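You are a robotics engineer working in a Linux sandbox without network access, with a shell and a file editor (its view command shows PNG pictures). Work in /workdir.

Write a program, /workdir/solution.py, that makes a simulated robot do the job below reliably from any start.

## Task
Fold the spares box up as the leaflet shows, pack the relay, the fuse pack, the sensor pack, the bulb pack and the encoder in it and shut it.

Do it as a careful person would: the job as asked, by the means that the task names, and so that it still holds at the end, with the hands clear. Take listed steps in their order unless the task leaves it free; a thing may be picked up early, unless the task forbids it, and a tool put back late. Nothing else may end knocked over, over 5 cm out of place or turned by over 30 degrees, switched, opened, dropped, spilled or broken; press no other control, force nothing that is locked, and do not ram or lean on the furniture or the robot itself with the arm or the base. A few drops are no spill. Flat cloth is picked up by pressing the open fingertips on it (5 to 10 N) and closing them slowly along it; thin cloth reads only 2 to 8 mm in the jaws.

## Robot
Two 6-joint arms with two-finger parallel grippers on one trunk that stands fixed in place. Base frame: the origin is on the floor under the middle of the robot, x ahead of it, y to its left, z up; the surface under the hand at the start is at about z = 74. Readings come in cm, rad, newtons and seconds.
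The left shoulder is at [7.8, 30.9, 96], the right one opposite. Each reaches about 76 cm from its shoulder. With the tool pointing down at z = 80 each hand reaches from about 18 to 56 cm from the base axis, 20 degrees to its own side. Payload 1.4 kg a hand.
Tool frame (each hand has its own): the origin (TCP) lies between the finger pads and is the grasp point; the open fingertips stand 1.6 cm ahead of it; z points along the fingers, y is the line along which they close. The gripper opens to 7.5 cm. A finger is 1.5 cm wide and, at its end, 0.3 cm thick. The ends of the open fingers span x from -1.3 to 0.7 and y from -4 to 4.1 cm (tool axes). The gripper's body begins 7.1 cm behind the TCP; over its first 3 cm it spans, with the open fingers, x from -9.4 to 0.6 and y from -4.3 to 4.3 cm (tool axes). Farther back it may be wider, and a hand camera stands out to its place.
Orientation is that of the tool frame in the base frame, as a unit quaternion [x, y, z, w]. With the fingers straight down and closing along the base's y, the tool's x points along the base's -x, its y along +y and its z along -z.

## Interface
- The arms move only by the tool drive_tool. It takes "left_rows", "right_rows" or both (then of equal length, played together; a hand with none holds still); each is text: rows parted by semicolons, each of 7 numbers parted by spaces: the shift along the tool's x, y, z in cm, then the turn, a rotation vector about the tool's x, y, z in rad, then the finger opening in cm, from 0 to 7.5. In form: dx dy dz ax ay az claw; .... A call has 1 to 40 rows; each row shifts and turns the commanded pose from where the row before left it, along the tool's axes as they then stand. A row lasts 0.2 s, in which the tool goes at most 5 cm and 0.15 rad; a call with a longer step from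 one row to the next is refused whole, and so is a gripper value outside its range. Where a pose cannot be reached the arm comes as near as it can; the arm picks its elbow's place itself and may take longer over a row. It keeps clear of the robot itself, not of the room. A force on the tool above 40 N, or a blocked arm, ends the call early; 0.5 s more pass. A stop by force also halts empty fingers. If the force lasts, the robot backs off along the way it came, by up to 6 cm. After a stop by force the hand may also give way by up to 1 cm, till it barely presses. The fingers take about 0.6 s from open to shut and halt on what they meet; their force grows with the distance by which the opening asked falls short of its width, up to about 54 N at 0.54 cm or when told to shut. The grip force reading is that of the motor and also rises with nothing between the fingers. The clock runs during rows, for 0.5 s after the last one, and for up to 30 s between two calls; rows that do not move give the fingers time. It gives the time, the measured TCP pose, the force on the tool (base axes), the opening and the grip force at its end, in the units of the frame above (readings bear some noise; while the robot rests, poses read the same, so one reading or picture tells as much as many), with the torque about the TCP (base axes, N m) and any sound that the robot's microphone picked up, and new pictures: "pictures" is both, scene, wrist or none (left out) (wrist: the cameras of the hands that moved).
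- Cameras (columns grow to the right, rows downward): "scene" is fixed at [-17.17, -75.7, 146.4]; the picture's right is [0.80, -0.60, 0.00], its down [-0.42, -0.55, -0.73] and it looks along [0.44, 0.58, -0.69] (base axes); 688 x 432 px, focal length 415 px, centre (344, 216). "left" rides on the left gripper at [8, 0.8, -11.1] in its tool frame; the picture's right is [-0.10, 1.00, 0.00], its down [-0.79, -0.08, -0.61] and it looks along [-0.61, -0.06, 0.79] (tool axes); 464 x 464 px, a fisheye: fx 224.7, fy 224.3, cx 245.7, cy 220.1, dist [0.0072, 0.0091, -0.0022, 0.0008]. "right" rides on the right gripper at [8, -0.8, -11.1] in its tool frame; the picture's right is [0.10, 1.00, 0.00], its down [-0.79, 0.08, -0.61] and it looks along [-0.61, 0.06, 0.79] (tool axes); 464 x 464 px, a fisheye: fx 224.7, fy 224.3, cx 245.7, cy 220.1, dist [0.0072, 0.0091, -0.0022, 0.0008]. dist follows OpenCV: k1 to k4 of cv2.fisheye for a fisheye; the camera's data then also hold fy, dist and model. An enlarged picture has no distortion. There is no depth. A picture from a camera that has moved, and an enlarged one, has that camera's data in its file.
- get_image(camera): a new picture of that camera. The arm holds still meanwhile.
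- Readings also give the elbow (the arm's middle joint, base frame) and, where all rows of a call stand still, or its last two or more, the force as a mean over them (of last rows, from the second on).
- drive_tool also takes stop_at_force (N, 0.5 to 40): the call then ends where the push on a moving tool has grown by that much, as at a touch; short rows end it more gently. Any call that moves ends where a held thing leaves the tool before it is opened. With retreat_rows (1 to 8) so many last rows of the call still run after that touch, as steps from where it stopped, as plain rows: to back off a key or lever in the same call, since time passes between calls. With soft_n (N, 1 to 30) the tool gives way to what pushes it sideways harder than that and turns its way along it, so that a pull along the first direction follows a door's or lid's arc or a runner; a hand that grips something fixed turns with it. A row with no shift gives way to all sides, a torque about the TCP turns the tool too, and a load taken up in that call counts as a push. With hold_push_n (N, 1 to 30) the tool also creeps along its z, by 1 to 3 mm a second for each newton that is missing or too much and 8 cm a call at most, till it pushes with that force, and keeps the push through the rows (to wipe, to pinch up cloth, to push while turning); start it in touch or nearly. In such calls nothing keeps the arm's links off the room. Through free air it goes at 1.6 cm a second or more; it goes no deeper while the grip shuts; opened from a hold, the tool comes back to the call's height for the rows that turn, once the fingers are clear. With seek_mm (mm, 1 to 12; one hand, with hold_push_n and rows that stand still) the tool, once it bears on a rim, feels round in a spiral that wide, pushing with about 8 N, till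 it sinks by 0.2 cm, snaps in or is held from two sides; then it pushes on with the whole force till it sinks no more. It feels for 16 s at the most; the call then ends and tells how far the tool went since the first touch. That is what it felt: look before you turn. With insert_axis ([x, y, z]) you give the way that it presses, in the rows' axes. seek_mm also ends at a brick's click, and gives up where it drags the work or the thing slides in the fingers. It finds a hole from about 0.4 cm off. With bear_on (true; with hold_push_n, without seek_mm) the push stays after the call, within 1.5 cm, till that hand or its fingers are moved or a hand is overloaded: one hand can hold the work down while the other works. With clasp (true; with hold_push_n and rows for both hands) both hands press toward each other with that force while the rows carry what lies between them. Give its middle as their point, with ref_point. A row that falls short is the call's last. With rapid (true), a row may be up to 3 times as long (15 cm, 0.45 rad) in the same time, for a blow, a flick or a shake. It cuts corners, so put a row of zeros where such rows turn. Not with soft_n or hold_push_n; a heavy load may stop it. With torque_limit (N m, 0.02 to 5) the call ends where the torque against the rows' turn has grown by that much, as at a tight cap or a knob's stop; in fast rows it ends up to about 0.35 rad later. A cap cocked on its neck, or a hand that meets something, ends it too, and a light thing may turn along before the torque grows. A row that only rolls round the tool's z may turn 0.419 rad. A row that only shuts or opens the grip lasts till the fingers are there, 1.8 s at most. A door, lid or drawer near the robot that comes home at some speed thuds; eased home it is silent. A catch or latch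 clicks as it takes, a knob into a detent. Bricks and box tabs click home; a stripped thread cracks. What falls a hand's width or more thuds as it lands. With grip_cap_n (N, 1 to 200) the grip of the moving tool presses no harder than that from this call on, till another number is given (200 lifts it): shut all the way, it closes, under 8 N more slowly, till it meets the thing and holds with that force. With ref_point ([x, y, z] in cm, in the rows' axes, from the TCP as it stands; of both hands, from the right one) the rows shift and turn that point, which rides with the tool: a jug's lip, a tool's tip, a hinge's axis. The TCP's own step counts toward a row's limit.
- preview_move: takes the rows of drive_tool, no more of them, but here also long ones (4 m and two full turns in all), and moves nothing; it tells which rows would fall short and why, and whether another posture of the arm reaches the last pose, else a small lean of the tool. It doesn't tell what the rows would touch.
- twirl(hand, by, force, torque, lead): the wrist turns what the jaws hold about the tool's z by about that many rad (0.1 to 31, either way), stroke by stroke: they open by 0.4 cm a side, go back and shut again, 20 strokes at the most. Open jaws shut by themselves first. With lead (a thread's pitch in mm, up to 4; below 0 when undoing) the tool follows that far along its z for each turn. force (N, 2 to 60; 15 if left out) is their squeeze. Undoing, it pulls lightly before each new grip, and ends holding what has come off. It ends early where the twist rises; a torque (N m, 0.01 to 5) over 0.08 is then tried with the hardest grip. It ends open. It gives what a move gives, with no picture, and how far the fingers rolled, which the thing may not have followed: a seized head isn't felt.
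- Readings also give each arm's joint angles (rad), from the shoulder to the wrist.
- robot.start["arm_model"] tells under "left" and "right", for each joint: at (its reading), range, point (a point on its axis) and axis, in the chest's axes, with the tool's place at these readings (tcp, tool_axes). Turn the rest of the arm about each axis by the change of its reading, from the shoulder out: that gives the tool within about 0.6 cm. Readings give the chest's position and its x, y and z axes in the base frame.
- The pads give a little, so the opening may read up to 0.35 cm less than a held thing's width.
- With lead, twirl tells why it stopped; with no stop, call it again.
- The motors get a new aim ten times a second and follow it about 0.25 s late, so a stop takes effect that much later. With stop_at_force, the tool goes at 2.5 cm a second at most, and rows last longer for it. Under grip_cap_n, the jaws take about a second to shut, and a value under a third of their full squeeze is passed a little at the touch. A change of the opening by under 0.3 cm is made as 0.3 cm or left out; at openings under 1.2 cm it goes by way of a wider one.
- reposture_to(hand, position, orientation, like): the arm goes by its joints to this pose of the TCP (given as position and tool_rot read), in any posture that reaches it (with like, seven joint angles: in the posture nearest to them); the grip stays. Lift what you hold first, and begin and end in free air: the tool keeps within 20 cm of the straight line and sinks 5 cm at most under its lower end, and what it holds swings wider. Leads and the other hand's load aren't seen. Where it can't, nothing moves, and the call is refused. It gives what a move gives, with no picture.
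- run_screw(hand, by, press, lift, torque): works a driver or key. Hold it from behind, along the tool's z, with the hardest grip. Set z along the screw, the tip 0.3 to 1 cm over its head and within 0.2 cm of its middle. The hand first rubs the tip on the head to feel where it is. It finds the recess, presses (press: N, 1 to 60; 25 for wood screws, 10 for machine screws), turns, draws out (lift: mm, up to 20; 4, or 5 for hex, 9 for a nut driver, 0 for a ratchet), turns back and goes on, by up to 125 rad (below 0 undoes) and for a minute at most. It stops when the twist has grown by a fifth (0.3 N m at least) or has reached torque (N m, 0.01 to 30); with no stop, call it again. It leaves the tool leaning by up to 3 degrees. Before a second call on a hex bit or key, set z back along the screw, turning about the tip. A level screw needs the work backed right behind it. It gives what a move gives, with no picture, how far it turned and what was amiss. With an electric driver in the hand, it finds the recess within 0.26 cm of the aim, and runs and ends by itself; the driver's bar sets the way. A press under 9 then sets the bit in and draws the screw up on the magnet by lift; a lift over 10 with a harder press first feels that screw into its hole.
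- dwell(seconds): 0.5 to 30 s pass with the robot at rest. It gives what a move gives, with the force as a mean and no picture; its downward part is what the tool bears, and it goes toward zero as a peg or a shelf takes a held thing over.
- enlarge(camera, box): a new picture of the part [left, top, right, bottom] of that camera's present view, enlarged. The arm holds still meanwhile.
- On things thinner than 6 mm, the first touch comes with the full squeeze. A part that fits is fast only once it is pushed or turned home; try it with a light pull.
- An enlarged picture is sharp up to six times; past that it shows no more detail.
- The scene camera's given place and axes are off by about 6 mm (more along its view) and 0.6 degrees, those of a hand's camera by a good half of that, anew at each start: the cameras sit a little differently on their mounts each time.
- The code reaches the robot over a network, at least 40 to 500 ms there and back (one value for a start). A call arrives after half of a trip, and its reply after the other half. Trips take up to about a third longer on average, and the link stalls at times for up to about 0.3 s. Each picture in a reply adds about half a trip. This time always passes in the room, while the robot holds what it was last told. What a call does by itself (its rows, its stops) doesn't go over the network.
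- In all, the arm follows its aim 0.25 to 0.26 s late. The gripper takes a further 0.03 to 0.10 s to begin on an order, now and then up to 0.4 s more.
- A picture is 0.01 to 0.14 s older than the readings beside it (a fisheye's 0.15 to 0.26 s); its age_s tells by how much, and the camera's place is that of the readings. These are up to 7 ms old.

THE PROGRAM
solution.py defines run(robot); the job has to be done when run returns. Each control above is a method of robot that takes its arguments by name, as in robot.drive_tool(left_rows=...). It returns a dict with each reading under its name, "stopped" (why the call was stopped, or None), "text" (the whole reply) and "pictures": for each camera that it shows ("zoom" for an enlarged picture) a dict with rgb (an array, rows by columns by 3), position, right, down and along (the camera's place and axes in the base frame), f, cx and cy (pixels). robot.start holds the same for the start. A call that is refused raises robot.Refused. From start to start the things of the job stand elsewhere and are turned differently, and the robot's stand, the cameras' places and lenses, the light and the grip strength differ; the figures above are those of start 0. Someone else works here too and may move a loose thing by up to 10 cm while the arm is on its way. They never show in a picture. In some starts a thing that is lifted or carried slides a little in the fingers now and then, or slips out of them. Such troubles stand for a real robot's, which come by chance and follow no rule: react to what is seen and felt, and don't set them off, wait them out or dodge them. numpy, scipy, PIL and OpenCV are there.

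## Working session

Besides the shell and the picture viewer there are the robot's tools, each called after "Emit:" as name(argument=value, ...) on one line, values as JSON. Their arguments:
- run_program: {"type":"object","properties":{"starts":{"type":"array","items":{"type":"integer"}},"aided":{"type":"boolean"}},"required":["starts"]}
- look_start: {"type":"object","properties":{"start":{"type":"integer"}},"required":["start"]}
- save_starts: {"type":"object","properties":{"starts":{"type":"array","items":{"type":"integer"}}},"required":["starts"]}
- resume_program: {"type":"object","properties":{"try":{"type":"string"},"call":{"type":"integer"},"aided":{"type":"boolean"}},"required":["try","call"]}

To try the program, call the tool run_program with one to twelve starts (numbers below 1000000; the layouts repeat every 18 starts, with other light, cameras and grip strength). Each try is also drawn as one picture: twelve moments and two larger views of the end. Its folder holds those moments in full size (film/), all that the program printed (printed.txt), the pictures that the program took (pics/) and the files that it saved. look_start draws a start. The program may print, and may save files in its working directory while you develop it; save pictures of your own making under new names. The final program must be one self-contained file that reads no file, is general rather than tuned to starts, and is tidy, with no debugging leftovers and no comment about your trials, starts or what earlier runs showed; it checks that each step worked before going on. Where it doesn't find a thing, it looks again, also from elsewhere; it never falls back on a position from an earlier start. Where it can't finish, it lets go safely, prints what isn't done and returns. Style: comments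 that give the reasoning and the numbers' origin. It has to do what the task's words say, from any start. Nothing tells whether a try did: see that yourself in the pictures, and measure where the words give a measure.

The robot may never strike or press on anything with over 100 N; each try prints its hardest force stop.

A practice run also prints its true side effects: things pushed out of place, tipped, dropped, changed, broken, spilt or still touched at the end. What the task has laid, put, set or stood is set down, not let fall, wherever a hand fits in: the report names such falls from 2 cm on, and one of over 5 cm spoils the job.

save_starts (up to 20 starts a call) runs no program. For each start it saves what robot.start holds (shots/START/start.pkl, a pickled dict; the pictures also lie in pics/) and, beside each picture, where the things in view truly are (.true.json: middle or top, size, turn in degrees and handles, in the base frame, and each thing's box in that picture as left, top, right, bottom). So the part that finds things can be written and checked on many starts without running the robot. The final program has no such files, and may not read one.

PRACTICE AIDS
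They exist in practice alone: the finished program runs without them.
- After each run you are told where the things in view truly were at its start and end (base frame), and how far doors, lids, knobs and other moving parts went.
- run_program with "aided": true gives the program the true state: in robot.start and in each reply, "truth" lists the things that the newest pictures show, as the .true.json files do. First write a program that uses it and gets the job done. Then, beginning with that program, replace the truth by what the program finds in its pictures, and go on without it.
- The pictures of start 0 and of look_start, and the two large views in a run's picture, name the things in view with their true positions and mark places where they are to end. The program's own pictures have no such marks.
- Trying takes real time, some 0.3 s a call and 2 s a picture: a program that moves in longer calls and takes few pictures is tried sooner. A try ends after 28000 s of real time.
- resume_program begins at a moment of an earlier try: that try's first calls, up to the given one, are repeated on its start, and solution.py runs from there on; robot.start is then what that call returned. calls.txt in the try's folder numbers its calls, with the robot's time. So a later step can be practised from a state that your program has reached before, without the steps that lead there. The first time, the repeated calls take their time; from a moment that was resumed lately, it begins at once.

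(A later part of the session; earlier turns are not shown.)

View /tmp/p.png

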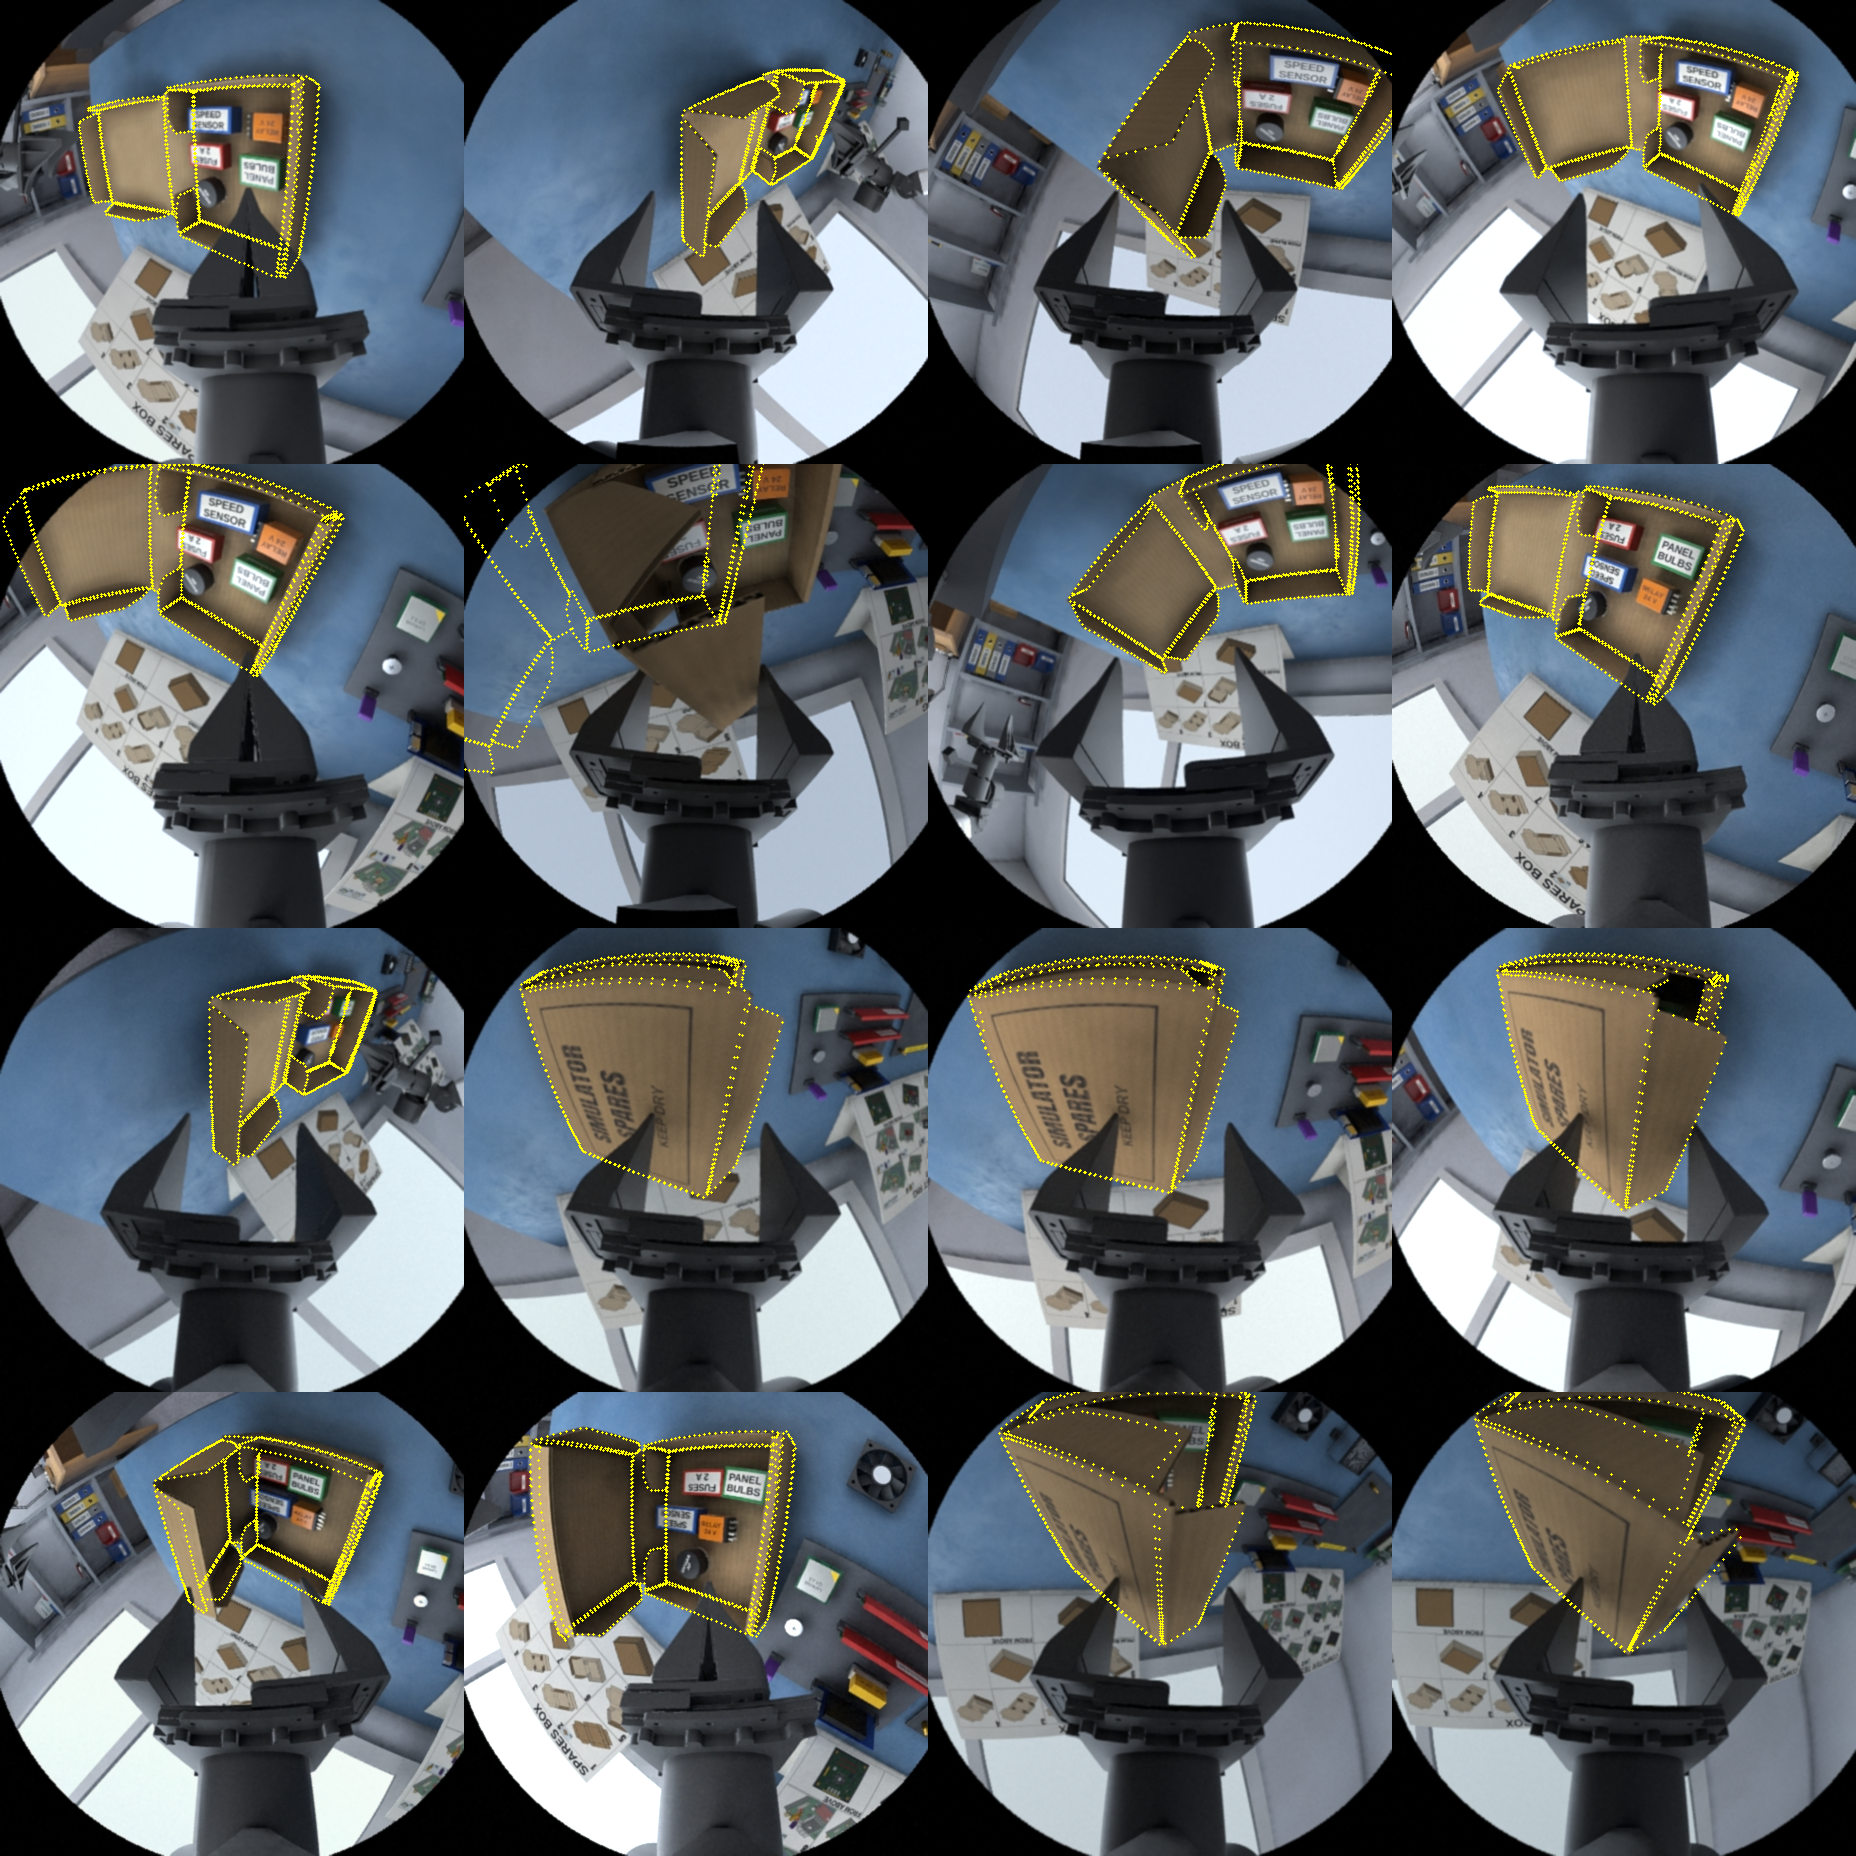

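```bash
cd /workdir; wc -l src/*.py; cat src/j_job.py
```

```text
   113 src/a_geom.py
   120 src/b_arm.py
   111 src/c_box.py
   241 src/d_see.py
   133 src/e_room.py
   248 src/f_hands.py
    83 src/g_survey.py
   317 src/h_ways.py
   210 src/i_plan.py
   777 src/j_job.py
    14 src/k_main.py
  2367 total


# ---------------------------------------------------------------------------------------------------- the job
# A crease that has been bent to some angle springs back to 55 % of what that angle exceeds 14 degrees by, or to 64 %
# if it was held there this long (s). So a wall has to go to about 150 degrees to stand upright by itself.
SETTING = 10
EARS = ["left back ear", "right back ear", "left front ear", "right front ear"]


class Job:
    def __init__(self, robot):
        self.hands = Hands(robot)
        self.planner = Planner(self.hands)
        self.packed = {}                   # the items in the box, by name, with their poses in its frame
        self.tried = (None,)               # the key of the way that was chosen last

    @property
    def box(self):
        return self.hands.box

    def until(self, done, step, review, tries=6):
        """Repeats a step till it is done. When it fails, the hands draw back, `review` looks how things stand, and the
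        way that failed counts as dearer from then on."""
        while not done():
            try:
                step()
            except Failed as failure:
                tries -= 1
                if not tries:
                    raise
                print("Trying again, since %s." % failure)
                self.planner.spurned.append(self.tried)
                self.hands.withdraw()
                review()

    # ------------------------------------------------------------------------------------------------ looking
    def look(self, h, ranges={}, slack=1.5, rival=None, sure=True):
        """Corrects the box's place, and the angles of the named creases within their ranges, from the hand's picture;
        or takes the angles of `rival`, if they fit better. Returns the view if the box's edges agree with the result
        and, if it has to be `sure`, with no other."""
        view = self.hands.picture(h)

        def fit(box, free, slack):
            box = search(view, box, slack, free)
            # Creases that were never touched are flat; the others, and the ears of a standing wall, may have given a little.
            touched = abs(box.angles) + np.isin(NAMES, EARS) * box.angles[PARENT] > 1
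            fine, points, bad = refine(view, box, .1, np.where(np.isin(NAMES, ",".join(free).split(",")), 20, np.where(touched, 2, .01)))
            good = len(points[0]) if points else 0
            # Brown print on a leaflet passes for card by its colour, so the edges count too, each like 20 pixels.
            return view.agreement(box, True) + 20 * (good - 3 * bad), good - bad, fine, free

        for slack, least in ((slack, 25), (10, 50)):       # somebody may have moved the box by 10 cm
            fits = [fit(self.box, ranges, slack)] + ([fit(self.box.bent(rival), {}, slack)] if rival else [])
            _, support, box, free = max(fits, key=lambda result: result[0])
            if support > least:
                if sure and not decided(view, box, free):
                    return None
                self.hands.box = box
                return view
        return None

    def inspect(self, ranges={}, rival=None, eye=(0, 2, 27)):
        """Looks at the box from a viewpoint near `eye`, and from others if that shows nothing for sure."""
        used, points = [], apply(self.box.base, [(x, y, 3) for x in (-11, 11) for y in (-11, 0, 14)])
        for names, ends in ranges.items():                 # the panels in question count most, wherever they may stand
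            name = names.split(",")[-1]
            corners = np.insert(OUTLINE[NAMES.index(name)], 2, 0, 1)
            points = np.vstack([points] + [self.box.bent(dict.fromkeys(names.split(","), a)).point(name, corners) for a in ends])
        for sure in (True, True, False, False):
            h = self.hands.vantage(points, apply(self.box.base, eye), used)
            view = h and self.look(h, ranges, 3, rival, sure)
            if view:
                return self.notice(view)
            used += [self.hands.arm[h].camera(self.hands.joints(h))[:3, 3]] if h else []
            if not sure:
                ranges = {**{n: (40, 93) for n in SIDES if 40 < self.box[n] and self.box["front"] < 80}, **ranges}
        raise Failed("the box can't be made out")

    def sight(self, views, item, reach=np.inf, least=1.3, anywhere=False):
        """Corrects the item's place if the views show it within `reach` of where it was. Only at first may it be among
        what the map takes for things that have to stay."""
        room, others = self.hands.room, [other.cloud() for other in self.hands.loose if other is not item]
        others += [apply(self.box.base, other.cloud()) for other in self.packed.values()]
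        wanted = lambda p: (norm(p - item.T[:3, 3]) < reach and lookup(room.inland, p) > -1 and (anywhere or lookup(room.to_things, p) > 0)
                            and all(norm((p - cloud.mean(0))[:2]) > 2.5 for cloud in others))
        T = find_item(views, item.name, self.box, others, wanted, least)
        if T is not None:                  # of the headings that look alike, the one nearest to the old one is kept
            change = wrapped(2 * (heading(T) - heading(item.T))) / 2 * (item.name != "encoder")
            item.T = pose(turn(Z, heading(item.T) + change), T[:3, 3])
        return T is not None

    def notice(self, view):
        """Keeps track of loose items that happen to be in plain sight, since somebody may move them."""
        for item in self.hands.loose:
            before = item.T
            if norm(before[:3, 3] - view.T[:3, 3]) < 45 and self.sight([view], item, 12, 1.45):
                hidden = np.isfinite(self.box.hit(view.T[:3, 3], unit(item.T[None, :3, 3] - view.T[:3, 3]))).any()
                if hidden or norm(item.T[:3, 3] - before[:3, 3]) < 2:
                    item.T = before

    def seek(self, item, anywhere=False):
        """Looks for an item from over its last place, and then all over the table. Returns the views."""
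        hands, last, views = self.hands, item.T[:3, 3], []
        places = GRID[10::36, 10::36].reshape(-1, 3)
        places = places[lookup(hands.room.inland, places) > 3]
        for place in [last, last, *places[np.argsort(norm(places - last))]]:
            h = hands.vantage(place + 7 * np.array([X, -X, Y, -Y]), place + 26 * Z, [view.T[:3, 3] for view in views])
            views += [hands.picture(h)] if h else []
            if h and self.sight(views[-1:], item, least=1.3 if anywhere or item.name == "encoder" else 1.1, anywhere=anywhere):
                return views
        # One that has fallen may stand on its edge and fit its outline poorly; then it is where most pictures put it.
        if not anywhere and self.sight(views, item, least=1.05):
            return views
        raise Failed("the %s is not in sight" % item.name)

    def take_stock(self):
        hands = self.hands
        views = survey(hands)
        for name in SIZES:
            item = Item(name, pose(p=apply(self.box.base, -20 * Y)))
            if not self.sight(views, item, anywhere=True):
                views += self.seek(item, anywhere=True)
            hands.loose.append(item)
        hands.room = Room(views, self.box, hands.loose)

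    # ------------------------------------------------------------------------------------------------ getting there
    def plan(self, ways, holders=list):
        """A way for the step and one to hold the box for it. If there is no good one as things lie, the box is first
        drawn to a better place, and items that are in the way are carried off."""
        hands, planner = self.hands, self.planner
        for draws in range(4):
            choices = ways(), holders()
            # The balls that wrap the hand are a little generous, so once the box has been moved a tight way will do.
            here = first_of(planner.choose(*choices, self.box.base[None], litter=hands.litter(), spare=spare) for spare in (.3, -.1)[:1 + draws])
            # A way with upright hands, well inside their reach, costs about 3, and so does such a holder.
            safe = here and planner.footing(self.box.base) > planner.FOOTING
            if draws == 3 or safe and here.cost < 4.5 + 3 * bool(here.holder):
                break
            # The box won't get to a new place exactly, so that has to leave more room; more still if it has missed one.
            stuck = np.vstack([NOTHING] + [item.cloud() for item in hands.loose if item.stuck])
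            bases, effort, grip = planner.places(stuck)
            there = first_of(planner.choose(*choices, bases, effort, stuck, lambda place: not place or grip(place), spare)
                             for spare in ((.7,) if here else (1.2, .7, .3, 0)[not draws:]))
            if not there or safe and here.cost < there.cost + 1:
                break
            goal, drawer = bases[there.place], grip(there.place) if there.place else None
            print("  plan: here %s there %.1f" % (here and round(here.cost, 1), there.cost), there.way.key)  # dbg
            self.clear([(w, goal) for w in (there.way, there.holder, drawer) if w] + [(drawer, self.box.base)] * bool(drawer),
                       planner.sweep(goal) if drawer else NOTHING)
            if drawer:
                self.draw(drawer, goal)
        if not here:
            raise Failed("the hands can't get to the box")
        self.tried = here.way.key
        print(here.way.key, here.holder and here.holder.key, "cost %.1f" % here.cost)  # dbg
        return here.way, here.holder

    def hover(self, way, base, claw=None, alone=False):
        """Takes the hand to the first pose of its way. Tells whether that was far."""
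        hands, h = self.hands, way.hand
        goal, claw = hands.arm[h].solve(base @ way.poses[0]), way.openings[0] if claw is None else claw
        far = norm(goal - hands.joints(h))
        if far > .05 or abs(claw - hands.claw[h]) > .1:
            hands.travel(h, goal, claw, alone, **{} if hands.carrier else {"grip_cap_n": 200})
        return far > .45

    def approach(self, way, second=None):
        """Brings the hand over its work, and the other hand over the `second` way's, and makes sure by a look that
        the box is still where these ways fit."""
        hands, ways = self.hands, [way, second] if second else [way]
        for again in (False, True):
            if not second:
                hands.park(OTHER[way.hand])
            far = [self.hover(w, self.box.base, alone=w is second) for w in ways]
            if again or not any(far):
                return
            before, view = self.box.base, self.look(way.hand) or second and self.look(second.hand)
            self.notice(view) if view else self.inspect()
            if any(np.isinf(self.planner.costs([w], self.box.base[None], 0)) or self.planner.gap(w, self.box.base, hands.litter()) < -.8
                   for w in ways):
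                raise Failed("the box or an item has been moved")
            if view and norm(self.box.base[:3, 3] - before[:3, 3]) < 1.5:
                return

    def bear(self, h, T, point, force, aside=np.zeros(3)):
        """Sets the hand down on the card before it pushes: the aim for a push lies well to one side of the spot.
        Returns the force that it bears with."""
        # The force is reckoned from the motors, so friction and a fast ramp can take it to the robot's limit of 40 N.
        for share in (1, .8, .65):
            push = np.outer([0, 0, .3, 1], aside) - np.outer([2, 2, .6 * force, force], share * Z)
            if not self.hands.follow(h, [T] * 4, push=(push, point), step=1.2):
                return share * force
        raise Failed("the %s hand can't bear on the card" % h)

    def grasp(self, way):
        """Comes down astride a wall and shuts on it."""
        self.hands.settle(way.hand, self.box.base @ way.poses[1])
        self.hands.follow(way.hand, self.box.base @ blend(way.poses[1], way.poses[2], [.3, .6, 1, 1]), [3.5, 2, 0, 0], still=2)
        if not .1 < self.hands.opening(way.hand) < (1.5 if way.name == "front" else .7):
            raise Failed("the %s is not between the fingers" % way.name)

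    def let_go(self, way):
        hands, base = self.hands, self.box.base
        if isinstance(way, Hold):
            hands.follow(way.hand, base @ way.poses[[2, 2, 2]], [0, 0, 1.5], step=2.5)
        # On its way up, the arm stays a centimetre or two under its aim.
        hands.follow(way.hand, base @ [way.poses[1], raised(way.poses[0], 1)], way.openings[1::-1], step=3)

    def draw(self, way, goal):
        """Draws the box to `goal` by one of its walls, held 0.4 cm high so that the hand can't press it on the table."""
        hands, h, self.tried = self.hands, way.hand, way.key
        print("draw", way.key, goal[:2, 3], "%.0f" % heading(goal))  # dbg
        before = self.box.base
        self.approach(way)
        base = self.box.base
        if norm(base[:3, 3] - before[:3, 3]) > 2 or cdist(hands.litter()[:, :2], self.planner.sweep(goal)[len(FACE):, :2]).min(initial=9) < .3:
            raise Failed("the box or an item has been moved")
        self.grasp(way)
        if not hands.follow(h, raised(blend(base, goal, np.linspace(0, 1, 7)) @ way.poses[2], .4), step=1.5):
            hands.settle(h, goal @ way.poses[2])
        hands.box = Box(hands.pose(h) @ inv(way.poses[2]), self.box.angles).flat()
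        self.let_go(way)
        self.look(h, slack=3) or self.inspect()

    def both(self, ways, holders):
        """Plans a step for two hands, brings them to their places, and holds the box down with one of them."""
        hands = self.hands
        way, holder = self.plan(ways, holders)
        if holder is None:
            self.approach(way)
            return way, holder
        self.approach(holder, way)
        if isinstance(holder, Hold):
            self.grasp(holder)
            holder.force = self.bear(holder.hand, self.box.base @ holder.poses[2], TIP, holder.force)
        else:
            # On the narrow top of the front wall, a push toward the lid keeps the fingers from sliding off outward.
            high = holder.stands[0, 2] > 1
            hands.settle(holder.hand, self.box.base @ raised(holder.poses[1], 1), within=.15 if high else .4)
            self.bear(holder.hand, self.box.base @ raised(holder.poses[1], -.2), holder.point, holder.force, 2.5 * high * self.box.base[:3, 1])
            print("     holder at", apply(inv(self.box.base) @ hands.pose(holder.hand), holder.point))  # dbg
        self.look(way.hand)
        return way, holder

    def shove(self, way, first, last, stride, most, tries=4):
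        """Pushes along the way's path against a crease. The arm yields by about 1 cm for every 2 N, so it goes by
< truncated lines 260-536 >
... self.hover(way, before @ turned)
        if not self.sight([hands.picture(h)], item, 13, 1.1):
            self.seek(item)
            hands.park(OTHER[h])
        source = item.T @ turned
        print("   seen off by", (inv(before) @ item.T)[:2, 3], "%.0f" % heading(inv(before) @ item.T), hands.robot.item(item))  # dbg
        if np.isinf(self.planner.costs([way], source[None], -3)) or self.planner.gap(way, source, hands.litter(item), self.box) < -.5:
            raise Failed("the %s has been moved" % item.name)
        if norm(hands.pose(h)[:3, 3] - (source @ way.poses[0])[:3, 3]) > 2.5:
            self.hover(way, source)
        hands.settle(h, source @ way.poses[1])
        hands.follow(h, source @ way.poses[2], push=(-Z, TIP), step=1.5)
        if apply(hands.pose(h), TIP)[2] > apply(source @ way.poses[2], TIP)[2] + 1:
            raise Failed("a finger has landed on the %s" % item.name)
        hands.play(h, hands.aim[h], 0, still=1, grip_cap_n=20)
        print("   width %.2f" % hands.opening(h), "tip", apply(inv(source) @ hands.pose(h), TIP))  # dbg
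        hands.loose.remove(item)
        hands.carrier = h
        try:
            held = lambda: hands.opening(h) > 1.2
            if held():
                hands.follow(h, source @ way.poses[[1, 0]], step=2.5)
            if held():
                self.hover(way, goal, 0)
            if held() and boxed:
                slot = inv(self.box.base) @ goal
                self.look(h)
                goal = self.box.base @ slot
            if held():
                hands.settle(h, goal @ way.poses[1], within=.3)
                hands.follow(h, raised(goal @ way.poses[2], -.1), push=(-2 * Z, TIP), step=1.5)
            if not held():
                raise Failed("the %s is not in the fingers" % item.name)
            if apply(hands.pose(h), TIP)[2] > apply(goal @ way.poses[2], TIP)[2] + 1.5:
                raise Failed("the %s has met something on its way down" % item.name)
            hands.play(h, hands.aim[h], hands.opening(h) + 1.1, still=2)
            hands.carrier = None
        finally:
            under = hands.pose(h) @ inv(way.poses[2])
            item.T = pose(turn(Z, heading(under)), [*under[:2, 3], TABLE])
            hands.loose.append(item)
        hands.follow(h, goal @ way.poses[[1, 0]], step=2.5)
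        hands.play(h, hands.aim[h], OPEN, grip_cap_n=200)
        # In the box, a wall or another item may hide it; there it can only lie where the fingers have let it go.
        if not self.sight([hands.picture(h)], item, 4, 1.1) and not boxed:
            self.seek(item)
        print("   put off by", (inv(goal) @ item.T)[:2, 3], hands.robot.item(item))  # dbg

    def rake(self, item):
        hands = self.hands
        cloud = np.vstack([self.box.cloud(), hands.litter(item)])
        # It goes 9 cm, best toward x = 42, the middle of the hands' reach, and to where there is room round it.
        shifts = 9 * turn(Z, np.arange(0, 360, 20.0))[:, 0]
        path = apply(item.T, shifts * np.array([.5, 1])[:, None, None])
        room = np.minimum(hands.room.gap(path), cKDTree(cloud).query(path)[0]) - item.size[0] / 2
        worth = np.minimum(room[1], 5) - abs(path[1, :, 0] - 42)
        ways = [way for k in np.argsort(-worth) if room[:, k].min() > 1
                for way in self.planner.ranked(combinations(Rake, hands.arm, item, shifts[k], **Rake.CHOICES), item.T, 2)[:40]]
        # The balls that wrap the hand are a little generous, so a tight way is better than none.
        way = next((way for least in (.6, 0, -.6) for way in ways if self.planner.gap(way, item.T, hands.litter(item), self.box) > least), None)
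        if way is None:
            raise Failed("the %s is out of reach" % item.name)
        h, self.tried, before = way.hand, way.key, item.T
        print("rake", item.name, way.key, item.T[:2, 3])  # dbg
        hands.park(OTHER[h])
        self.hover(way, item.T)
        self.sight([hands.picture(h)], item, 13, 1.1)
        if norm(item.T[:3, 3] - before[:3, 3]) > 3:
            raise Failed("the %s has been moved" % item.name)
        before = item.T
        print("   ", hands.robot.item(item))  # dbg
        hands.settle(h, before @ raised(way.poses[1], 1.2))
        self.bear(h, before @ way.poses[1], way.point, way.force)
        hands.follow(h, before @ blend(way.poses[1], way.poses[2], [.25, .5, .75, 1]), push=(-way.force * Z, way.point), step=1)
        hands.follow(h, before @ way.poses[2:], step=2)
        item.T = before @ pose(p=way.shift)
        self.sight([hands.picture(h)], item, 13, 1.1) or self.seek(item)
        print("   ", hands.robot.item(item))  # dbg
        if norm(item.T[:3, 3] - before[:3, 3]) < 2:
            raise Failed("the %s does not come along" % item.name)

    def clear(self, uses, ground):
        """Carries items off that lie on this ground, or in the way of the hands in these uses (way, place of the box)."""
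        balls = [self.hands.arm[way.hand].balls(self.hands.arm[way.hand].solve(base @ way.poses), way.openings) for way, base in uses]
        centres = np.vstack([ground] + [c.reshape(-1, 3) for c, _ in balls])
        radii = np.concatenate([np.ones(len(ground))] + [np.tile(r, len(c)) for c, r in balls])
        zone = centres[centres[:, 2] - radii < TABLE + 4]
        movable, moving = [item for item in self.hands.loose if not item.stuck], []
        todo = lambda: [item for item in movable if (cdist(item.cloud(), centres) - radii).min() < 1]

        def once():
            for item in todo():
                found = self.planner.transfer(item, *self.planner.spots(item, zone))
                if found:
                    moving.append(item)
                    return self.carry(item, *found)
            moving.append(todo()[0])
            moving[-1].stuck = True
            self.rake(moving[-1])
            moving[-1].stuck = False

        self.until(lambda: not todo() or len(moving) > 8, once, lambda: self.seek(moving[-1]) if moving else None, 3)

    def slots(self, item):
        """The free ones of six places in the box, as poses in its frame. Items lie lengthwise from its front to its
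        back, clear of where the lid's flap (y below -6.2) and its wings come down."""
        places = [(x, y, CARD / 2) for x in (-5, 0, 5) for y in (item.size[0] / 2 - 5.7, 6.9 - item.size[0] / 2)]
        poses = pose(turn(Z, [[90], [-90]]), places).reshape(-1, 4, 4)
        taken = np.vstack([other.cloud() for other in self.packed.values()] + [apply(inv(self.box.base), self.hands.litter(item))])
        return poses[[cdist(apply(T, item.points)[:, :2], taken[:, :2]).min(initial=9) > .8 for T in poses]]

    def inside(self, item):
        return (abs(apply(inv(self.box.base), item.cloud())[:, :2] - (0, .7)) < (9.3, 7.7)).all()

    def stow(self, item):
        item.T = inv(self.box.base) @ item.T
        self.hands.loose.remove(item)
        self.packed[item.name] = item

    def pack(self):
        hands, planner, moving, lost = self.hands, self.planner, [], []

        def review():
            self.inspect()
            try:
                self.seek(moving[-1])
            except Failed:                 # it may have fallen behind another item, so those go first
                lost.append(moving[-1])

        def once():
            moving.append(hands.loose[0])
            if len(moving) > 25:
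                raise Failed("the %s does not get into the box" % moving[-1].name)
            for item in sorted(hands.loose, key=lambda item: (lost.count(item), -item.size[0])):
                found = planner.transfer(item, self.box.base @ self.slots(item), boxed=True)
                if found:
                    moving[-1] = item
                    self.carry(item, *found, boxed=True)
                    if not self.inside(item):
                        raise Failed("the %s does not lie in the box" % item.name)
                    return self.stow(item)
                if self.inside(item):          # it has slipped into the box, to where no grip fits
                    return self.stow(item)
            # No grip suits both an item and the box: the item goes by way of a place where one does, or is raked to one.
            item = moving[-1]
            found = planner.by_way(item, self.box.base @ self.slots(item))
            self.carry(item, *found) if found else self.rake(item)

        self.until(lambda: not hands.loose, once, review, 10)

    # ------------------------------------------------------------------------------------------------ the lid
    def edge(self):
        """Where the middle of the lid's front edge is, in the box's frame."""
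        return apply(inv(self.box.base), self.box.point("lid", PIVOT[NAMES.index("flap")]))

    def raise_lid(self):
        """Leaves the lid's edge high enough for a finger to get under it, with the hand clear of the table."""
        hands, review = self.hands, lambda: self.inspect({"back": (0, 45)}, eye=(14, 10, 26))

        def once():
            ways = lambda: combinations(Raise, self.box, name=["flap", "right wing", "left wing"], station=[-2, 0, 2], **Astride.CHOICES)
            self.swing(*self.both(ways, lambda: self.planner.grips(force=16.0, height=2.9, stations=(-4, -2))))
            hands.box = self.box.bent({"back": 22})
            review()
            if self.edge()[2] < 4.8:
                raise Failed("the lid does not stay up")

        self.until(lambda: self.edge()[2] >= 4.8, once, review)

    def shutting(self):
        """The ways to shut the lid, and to hold the box for that by the top of its front wall."""
        ways = lambda: combinations(Shut, self.box, station=[-2.5, 0, 2.5], tilt=[-42, -34, -26], **Astride.CHOICES)
        return ways, lambda: self.pins([(x, -7.82, 4.85) for x in (-2.5, 0, 2.5)], 10) if ways()[0].shared else []

    def tuck(self, way):
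        """Once it bears on the front wall, the flap won't slide. So the inner finger pushes it in while it hangs free,
        and the outer one then lowers the lid; if that sinks past its landing, the flap is behind the wall."""
        hands, h, base = self.hands, way.hand, self.box.base
        for opening in (4, 3.6, 3.2):
            openings = np.linspace(OPEN, opening, 3)
            hands.follow(h, base @ [way.tuck(way.NEAR, claw) for claw in openings], openings, step=1, still=2, grip_cap_n=12)
            self.tell(way, "pushed %.1f" % opening)  # dbg
            hands.follow(h, base @ way.tuck(way.LANDS + 6, opening), opening, (-3 * Z, way.finger(opening, 1)), step=1, still=2)
            self.tell(way, "lowered")  # dbg
            if apply(inv(base) @ hands.pose(h), way.finger(hands.opening(h), 1))[2] < way.tips[np.searchsorted(way.angles, way.LANDS), 2] - .05:
                opening = max(hands.opening(h) + 1.2, 5.2)
                return hands.follow(h, base @ way.tuck(way.LANDS + 3, opening), opening, (-3 * Z, way.finger(opening, 1)), step=1)
            hands.follow(h, base @ [way.tuck(way.LANDS - 3, 5.5), way.tuck(way.NEAR - 3, OPEN)], [5.5, OPEN], step=1, still=2)
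        raise Failed("the lid's flap does not go in")

    def press_home(self, way):
        """Presses the lid down, and forward, since the push on its flap has leant the back wall out."""
        hands, h, base = self.hands, way.hand, self.box.base
        for lid, down, forward in ((84, 2, 0), (90, 2, 0), (90, 7, 2), (90, 12, 3)):
            push = (-down * Z - forward * base[:3, 1], way.finger(OPEN, 1))
            hands.follow(h, base @ way.path[np.searchsorted(way.angles, lid)], OPEN, push, step=1, still=1)
            self.tell(way, "pressed %d" % down)  # dbg
        hands.wait(SETTING)
        hands.follow(h, base @ [raised(way.path[-1], up) for up in (0, 2, 8)], step=1.5, grip_cap_n=200)

    def shut(self):
        hands, shut = self.hands, lambda: self.edge()[1] < -6 and self.edge()[2] < 5.9
        review, strays = lambda: self.inspect({"back": (10, 92), "lid": (0, 92)}, {"back": 90, "lid": 90}, (15, -6, 24)), []
        tucked = lambda: self.box["back,lid"] > 90 + Shut.LANDS + 3

        def once():
            while strays:
                self.straighten(strays.pop())
            way, holder = self.both(*self.shutting())
            h, (alone, near), ajar = way.hand, np.searchsorted(way.angles, [way.ALONE, way.NEAR]), tucked()
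            if holder:
                self.get_under(way)
                self.push_up(way, 0, way.bent)
                strays[:] = SIDES + ["right wing", "left wing"]            # what can stop the lid on its way down
                if self.shove(way, way.bent, alone, 12, 4, tries=0) < way.ALONE - 5:
                    raise Failed("the lid's wings do not go in")
                hands.box = self.box.bent({"back": 90, "lid": way.ALONE, EARS[0]: 90, EARS[1]: 90})
                self.let_go(holder)
                hands.follow(holder.hand, self.box.base @ holder.poses[0] @ pose(p=-6 * Z), step=3)
                hands.travel(holder.hand, PARKED[holder.hand], alone=True)
                self.look(h, {"lid": (35, 65)}, 2)
            else:
                hands.settle(h, self.box.base @ way.path[0])
            self.shove(way, alone if holder else 0, near, 6, 3, tries=1)
            if not ajar:
                hands.box = self.box.bent({"back": 90, "lid": way.NEAR})
            for _ in range(2):
                self.look(h, {"lid": (40, 90)}, 1)
                if self.box["back,lid"] < 90 + way.NEAR - 12:
                    raise Failed("the lid does not go down")
                hands.settle(h, self.box.base @ way.tuck(way.NEAR, OPEN), within=.2)
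            self.tell(way, "tilted")  # dbg
            strays.clear()
            if not (ajar and tucked()):
                self.tuck(way)
            self.press_home(way)
            hands.box = self.box.bent({"back": 90, "lid": 90})
            review()
            if not shut():
                raise Failed("the lid does not stay shut")

        self.until(shut, once, review)

    def steps(self):
        """The leaflet's steps in their order, with the packing before the last."""
        return [("finding the blank and the items", self.take_stock),
                ("folding the sides up", lambda: self.fold(dict.fromkeys(SIDES, (80, 149)))),
                ("turning the ears in", self.fold_ears),
                ("raising the front wall and locking it over the ears", self.close_front),
                # Under 85 degrees a wing catches on its side's top. The flap is left lower, to rub on the front wall and hold the lid.
                ("folding the lid's wings and flap up", lambda: self.fold({"right wing": (87, 155), "left wing": (87, 155), "flap": (72, 137)})),
                ("raising the lid", self.raise_lid),
                # With the box already where the lid can be shut, it need not be drawn about full.
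                ("packing the items", lambda: (self.plan(*self.shutting()), self.pack())),
                ("shutting the lid", self.shut)]
```

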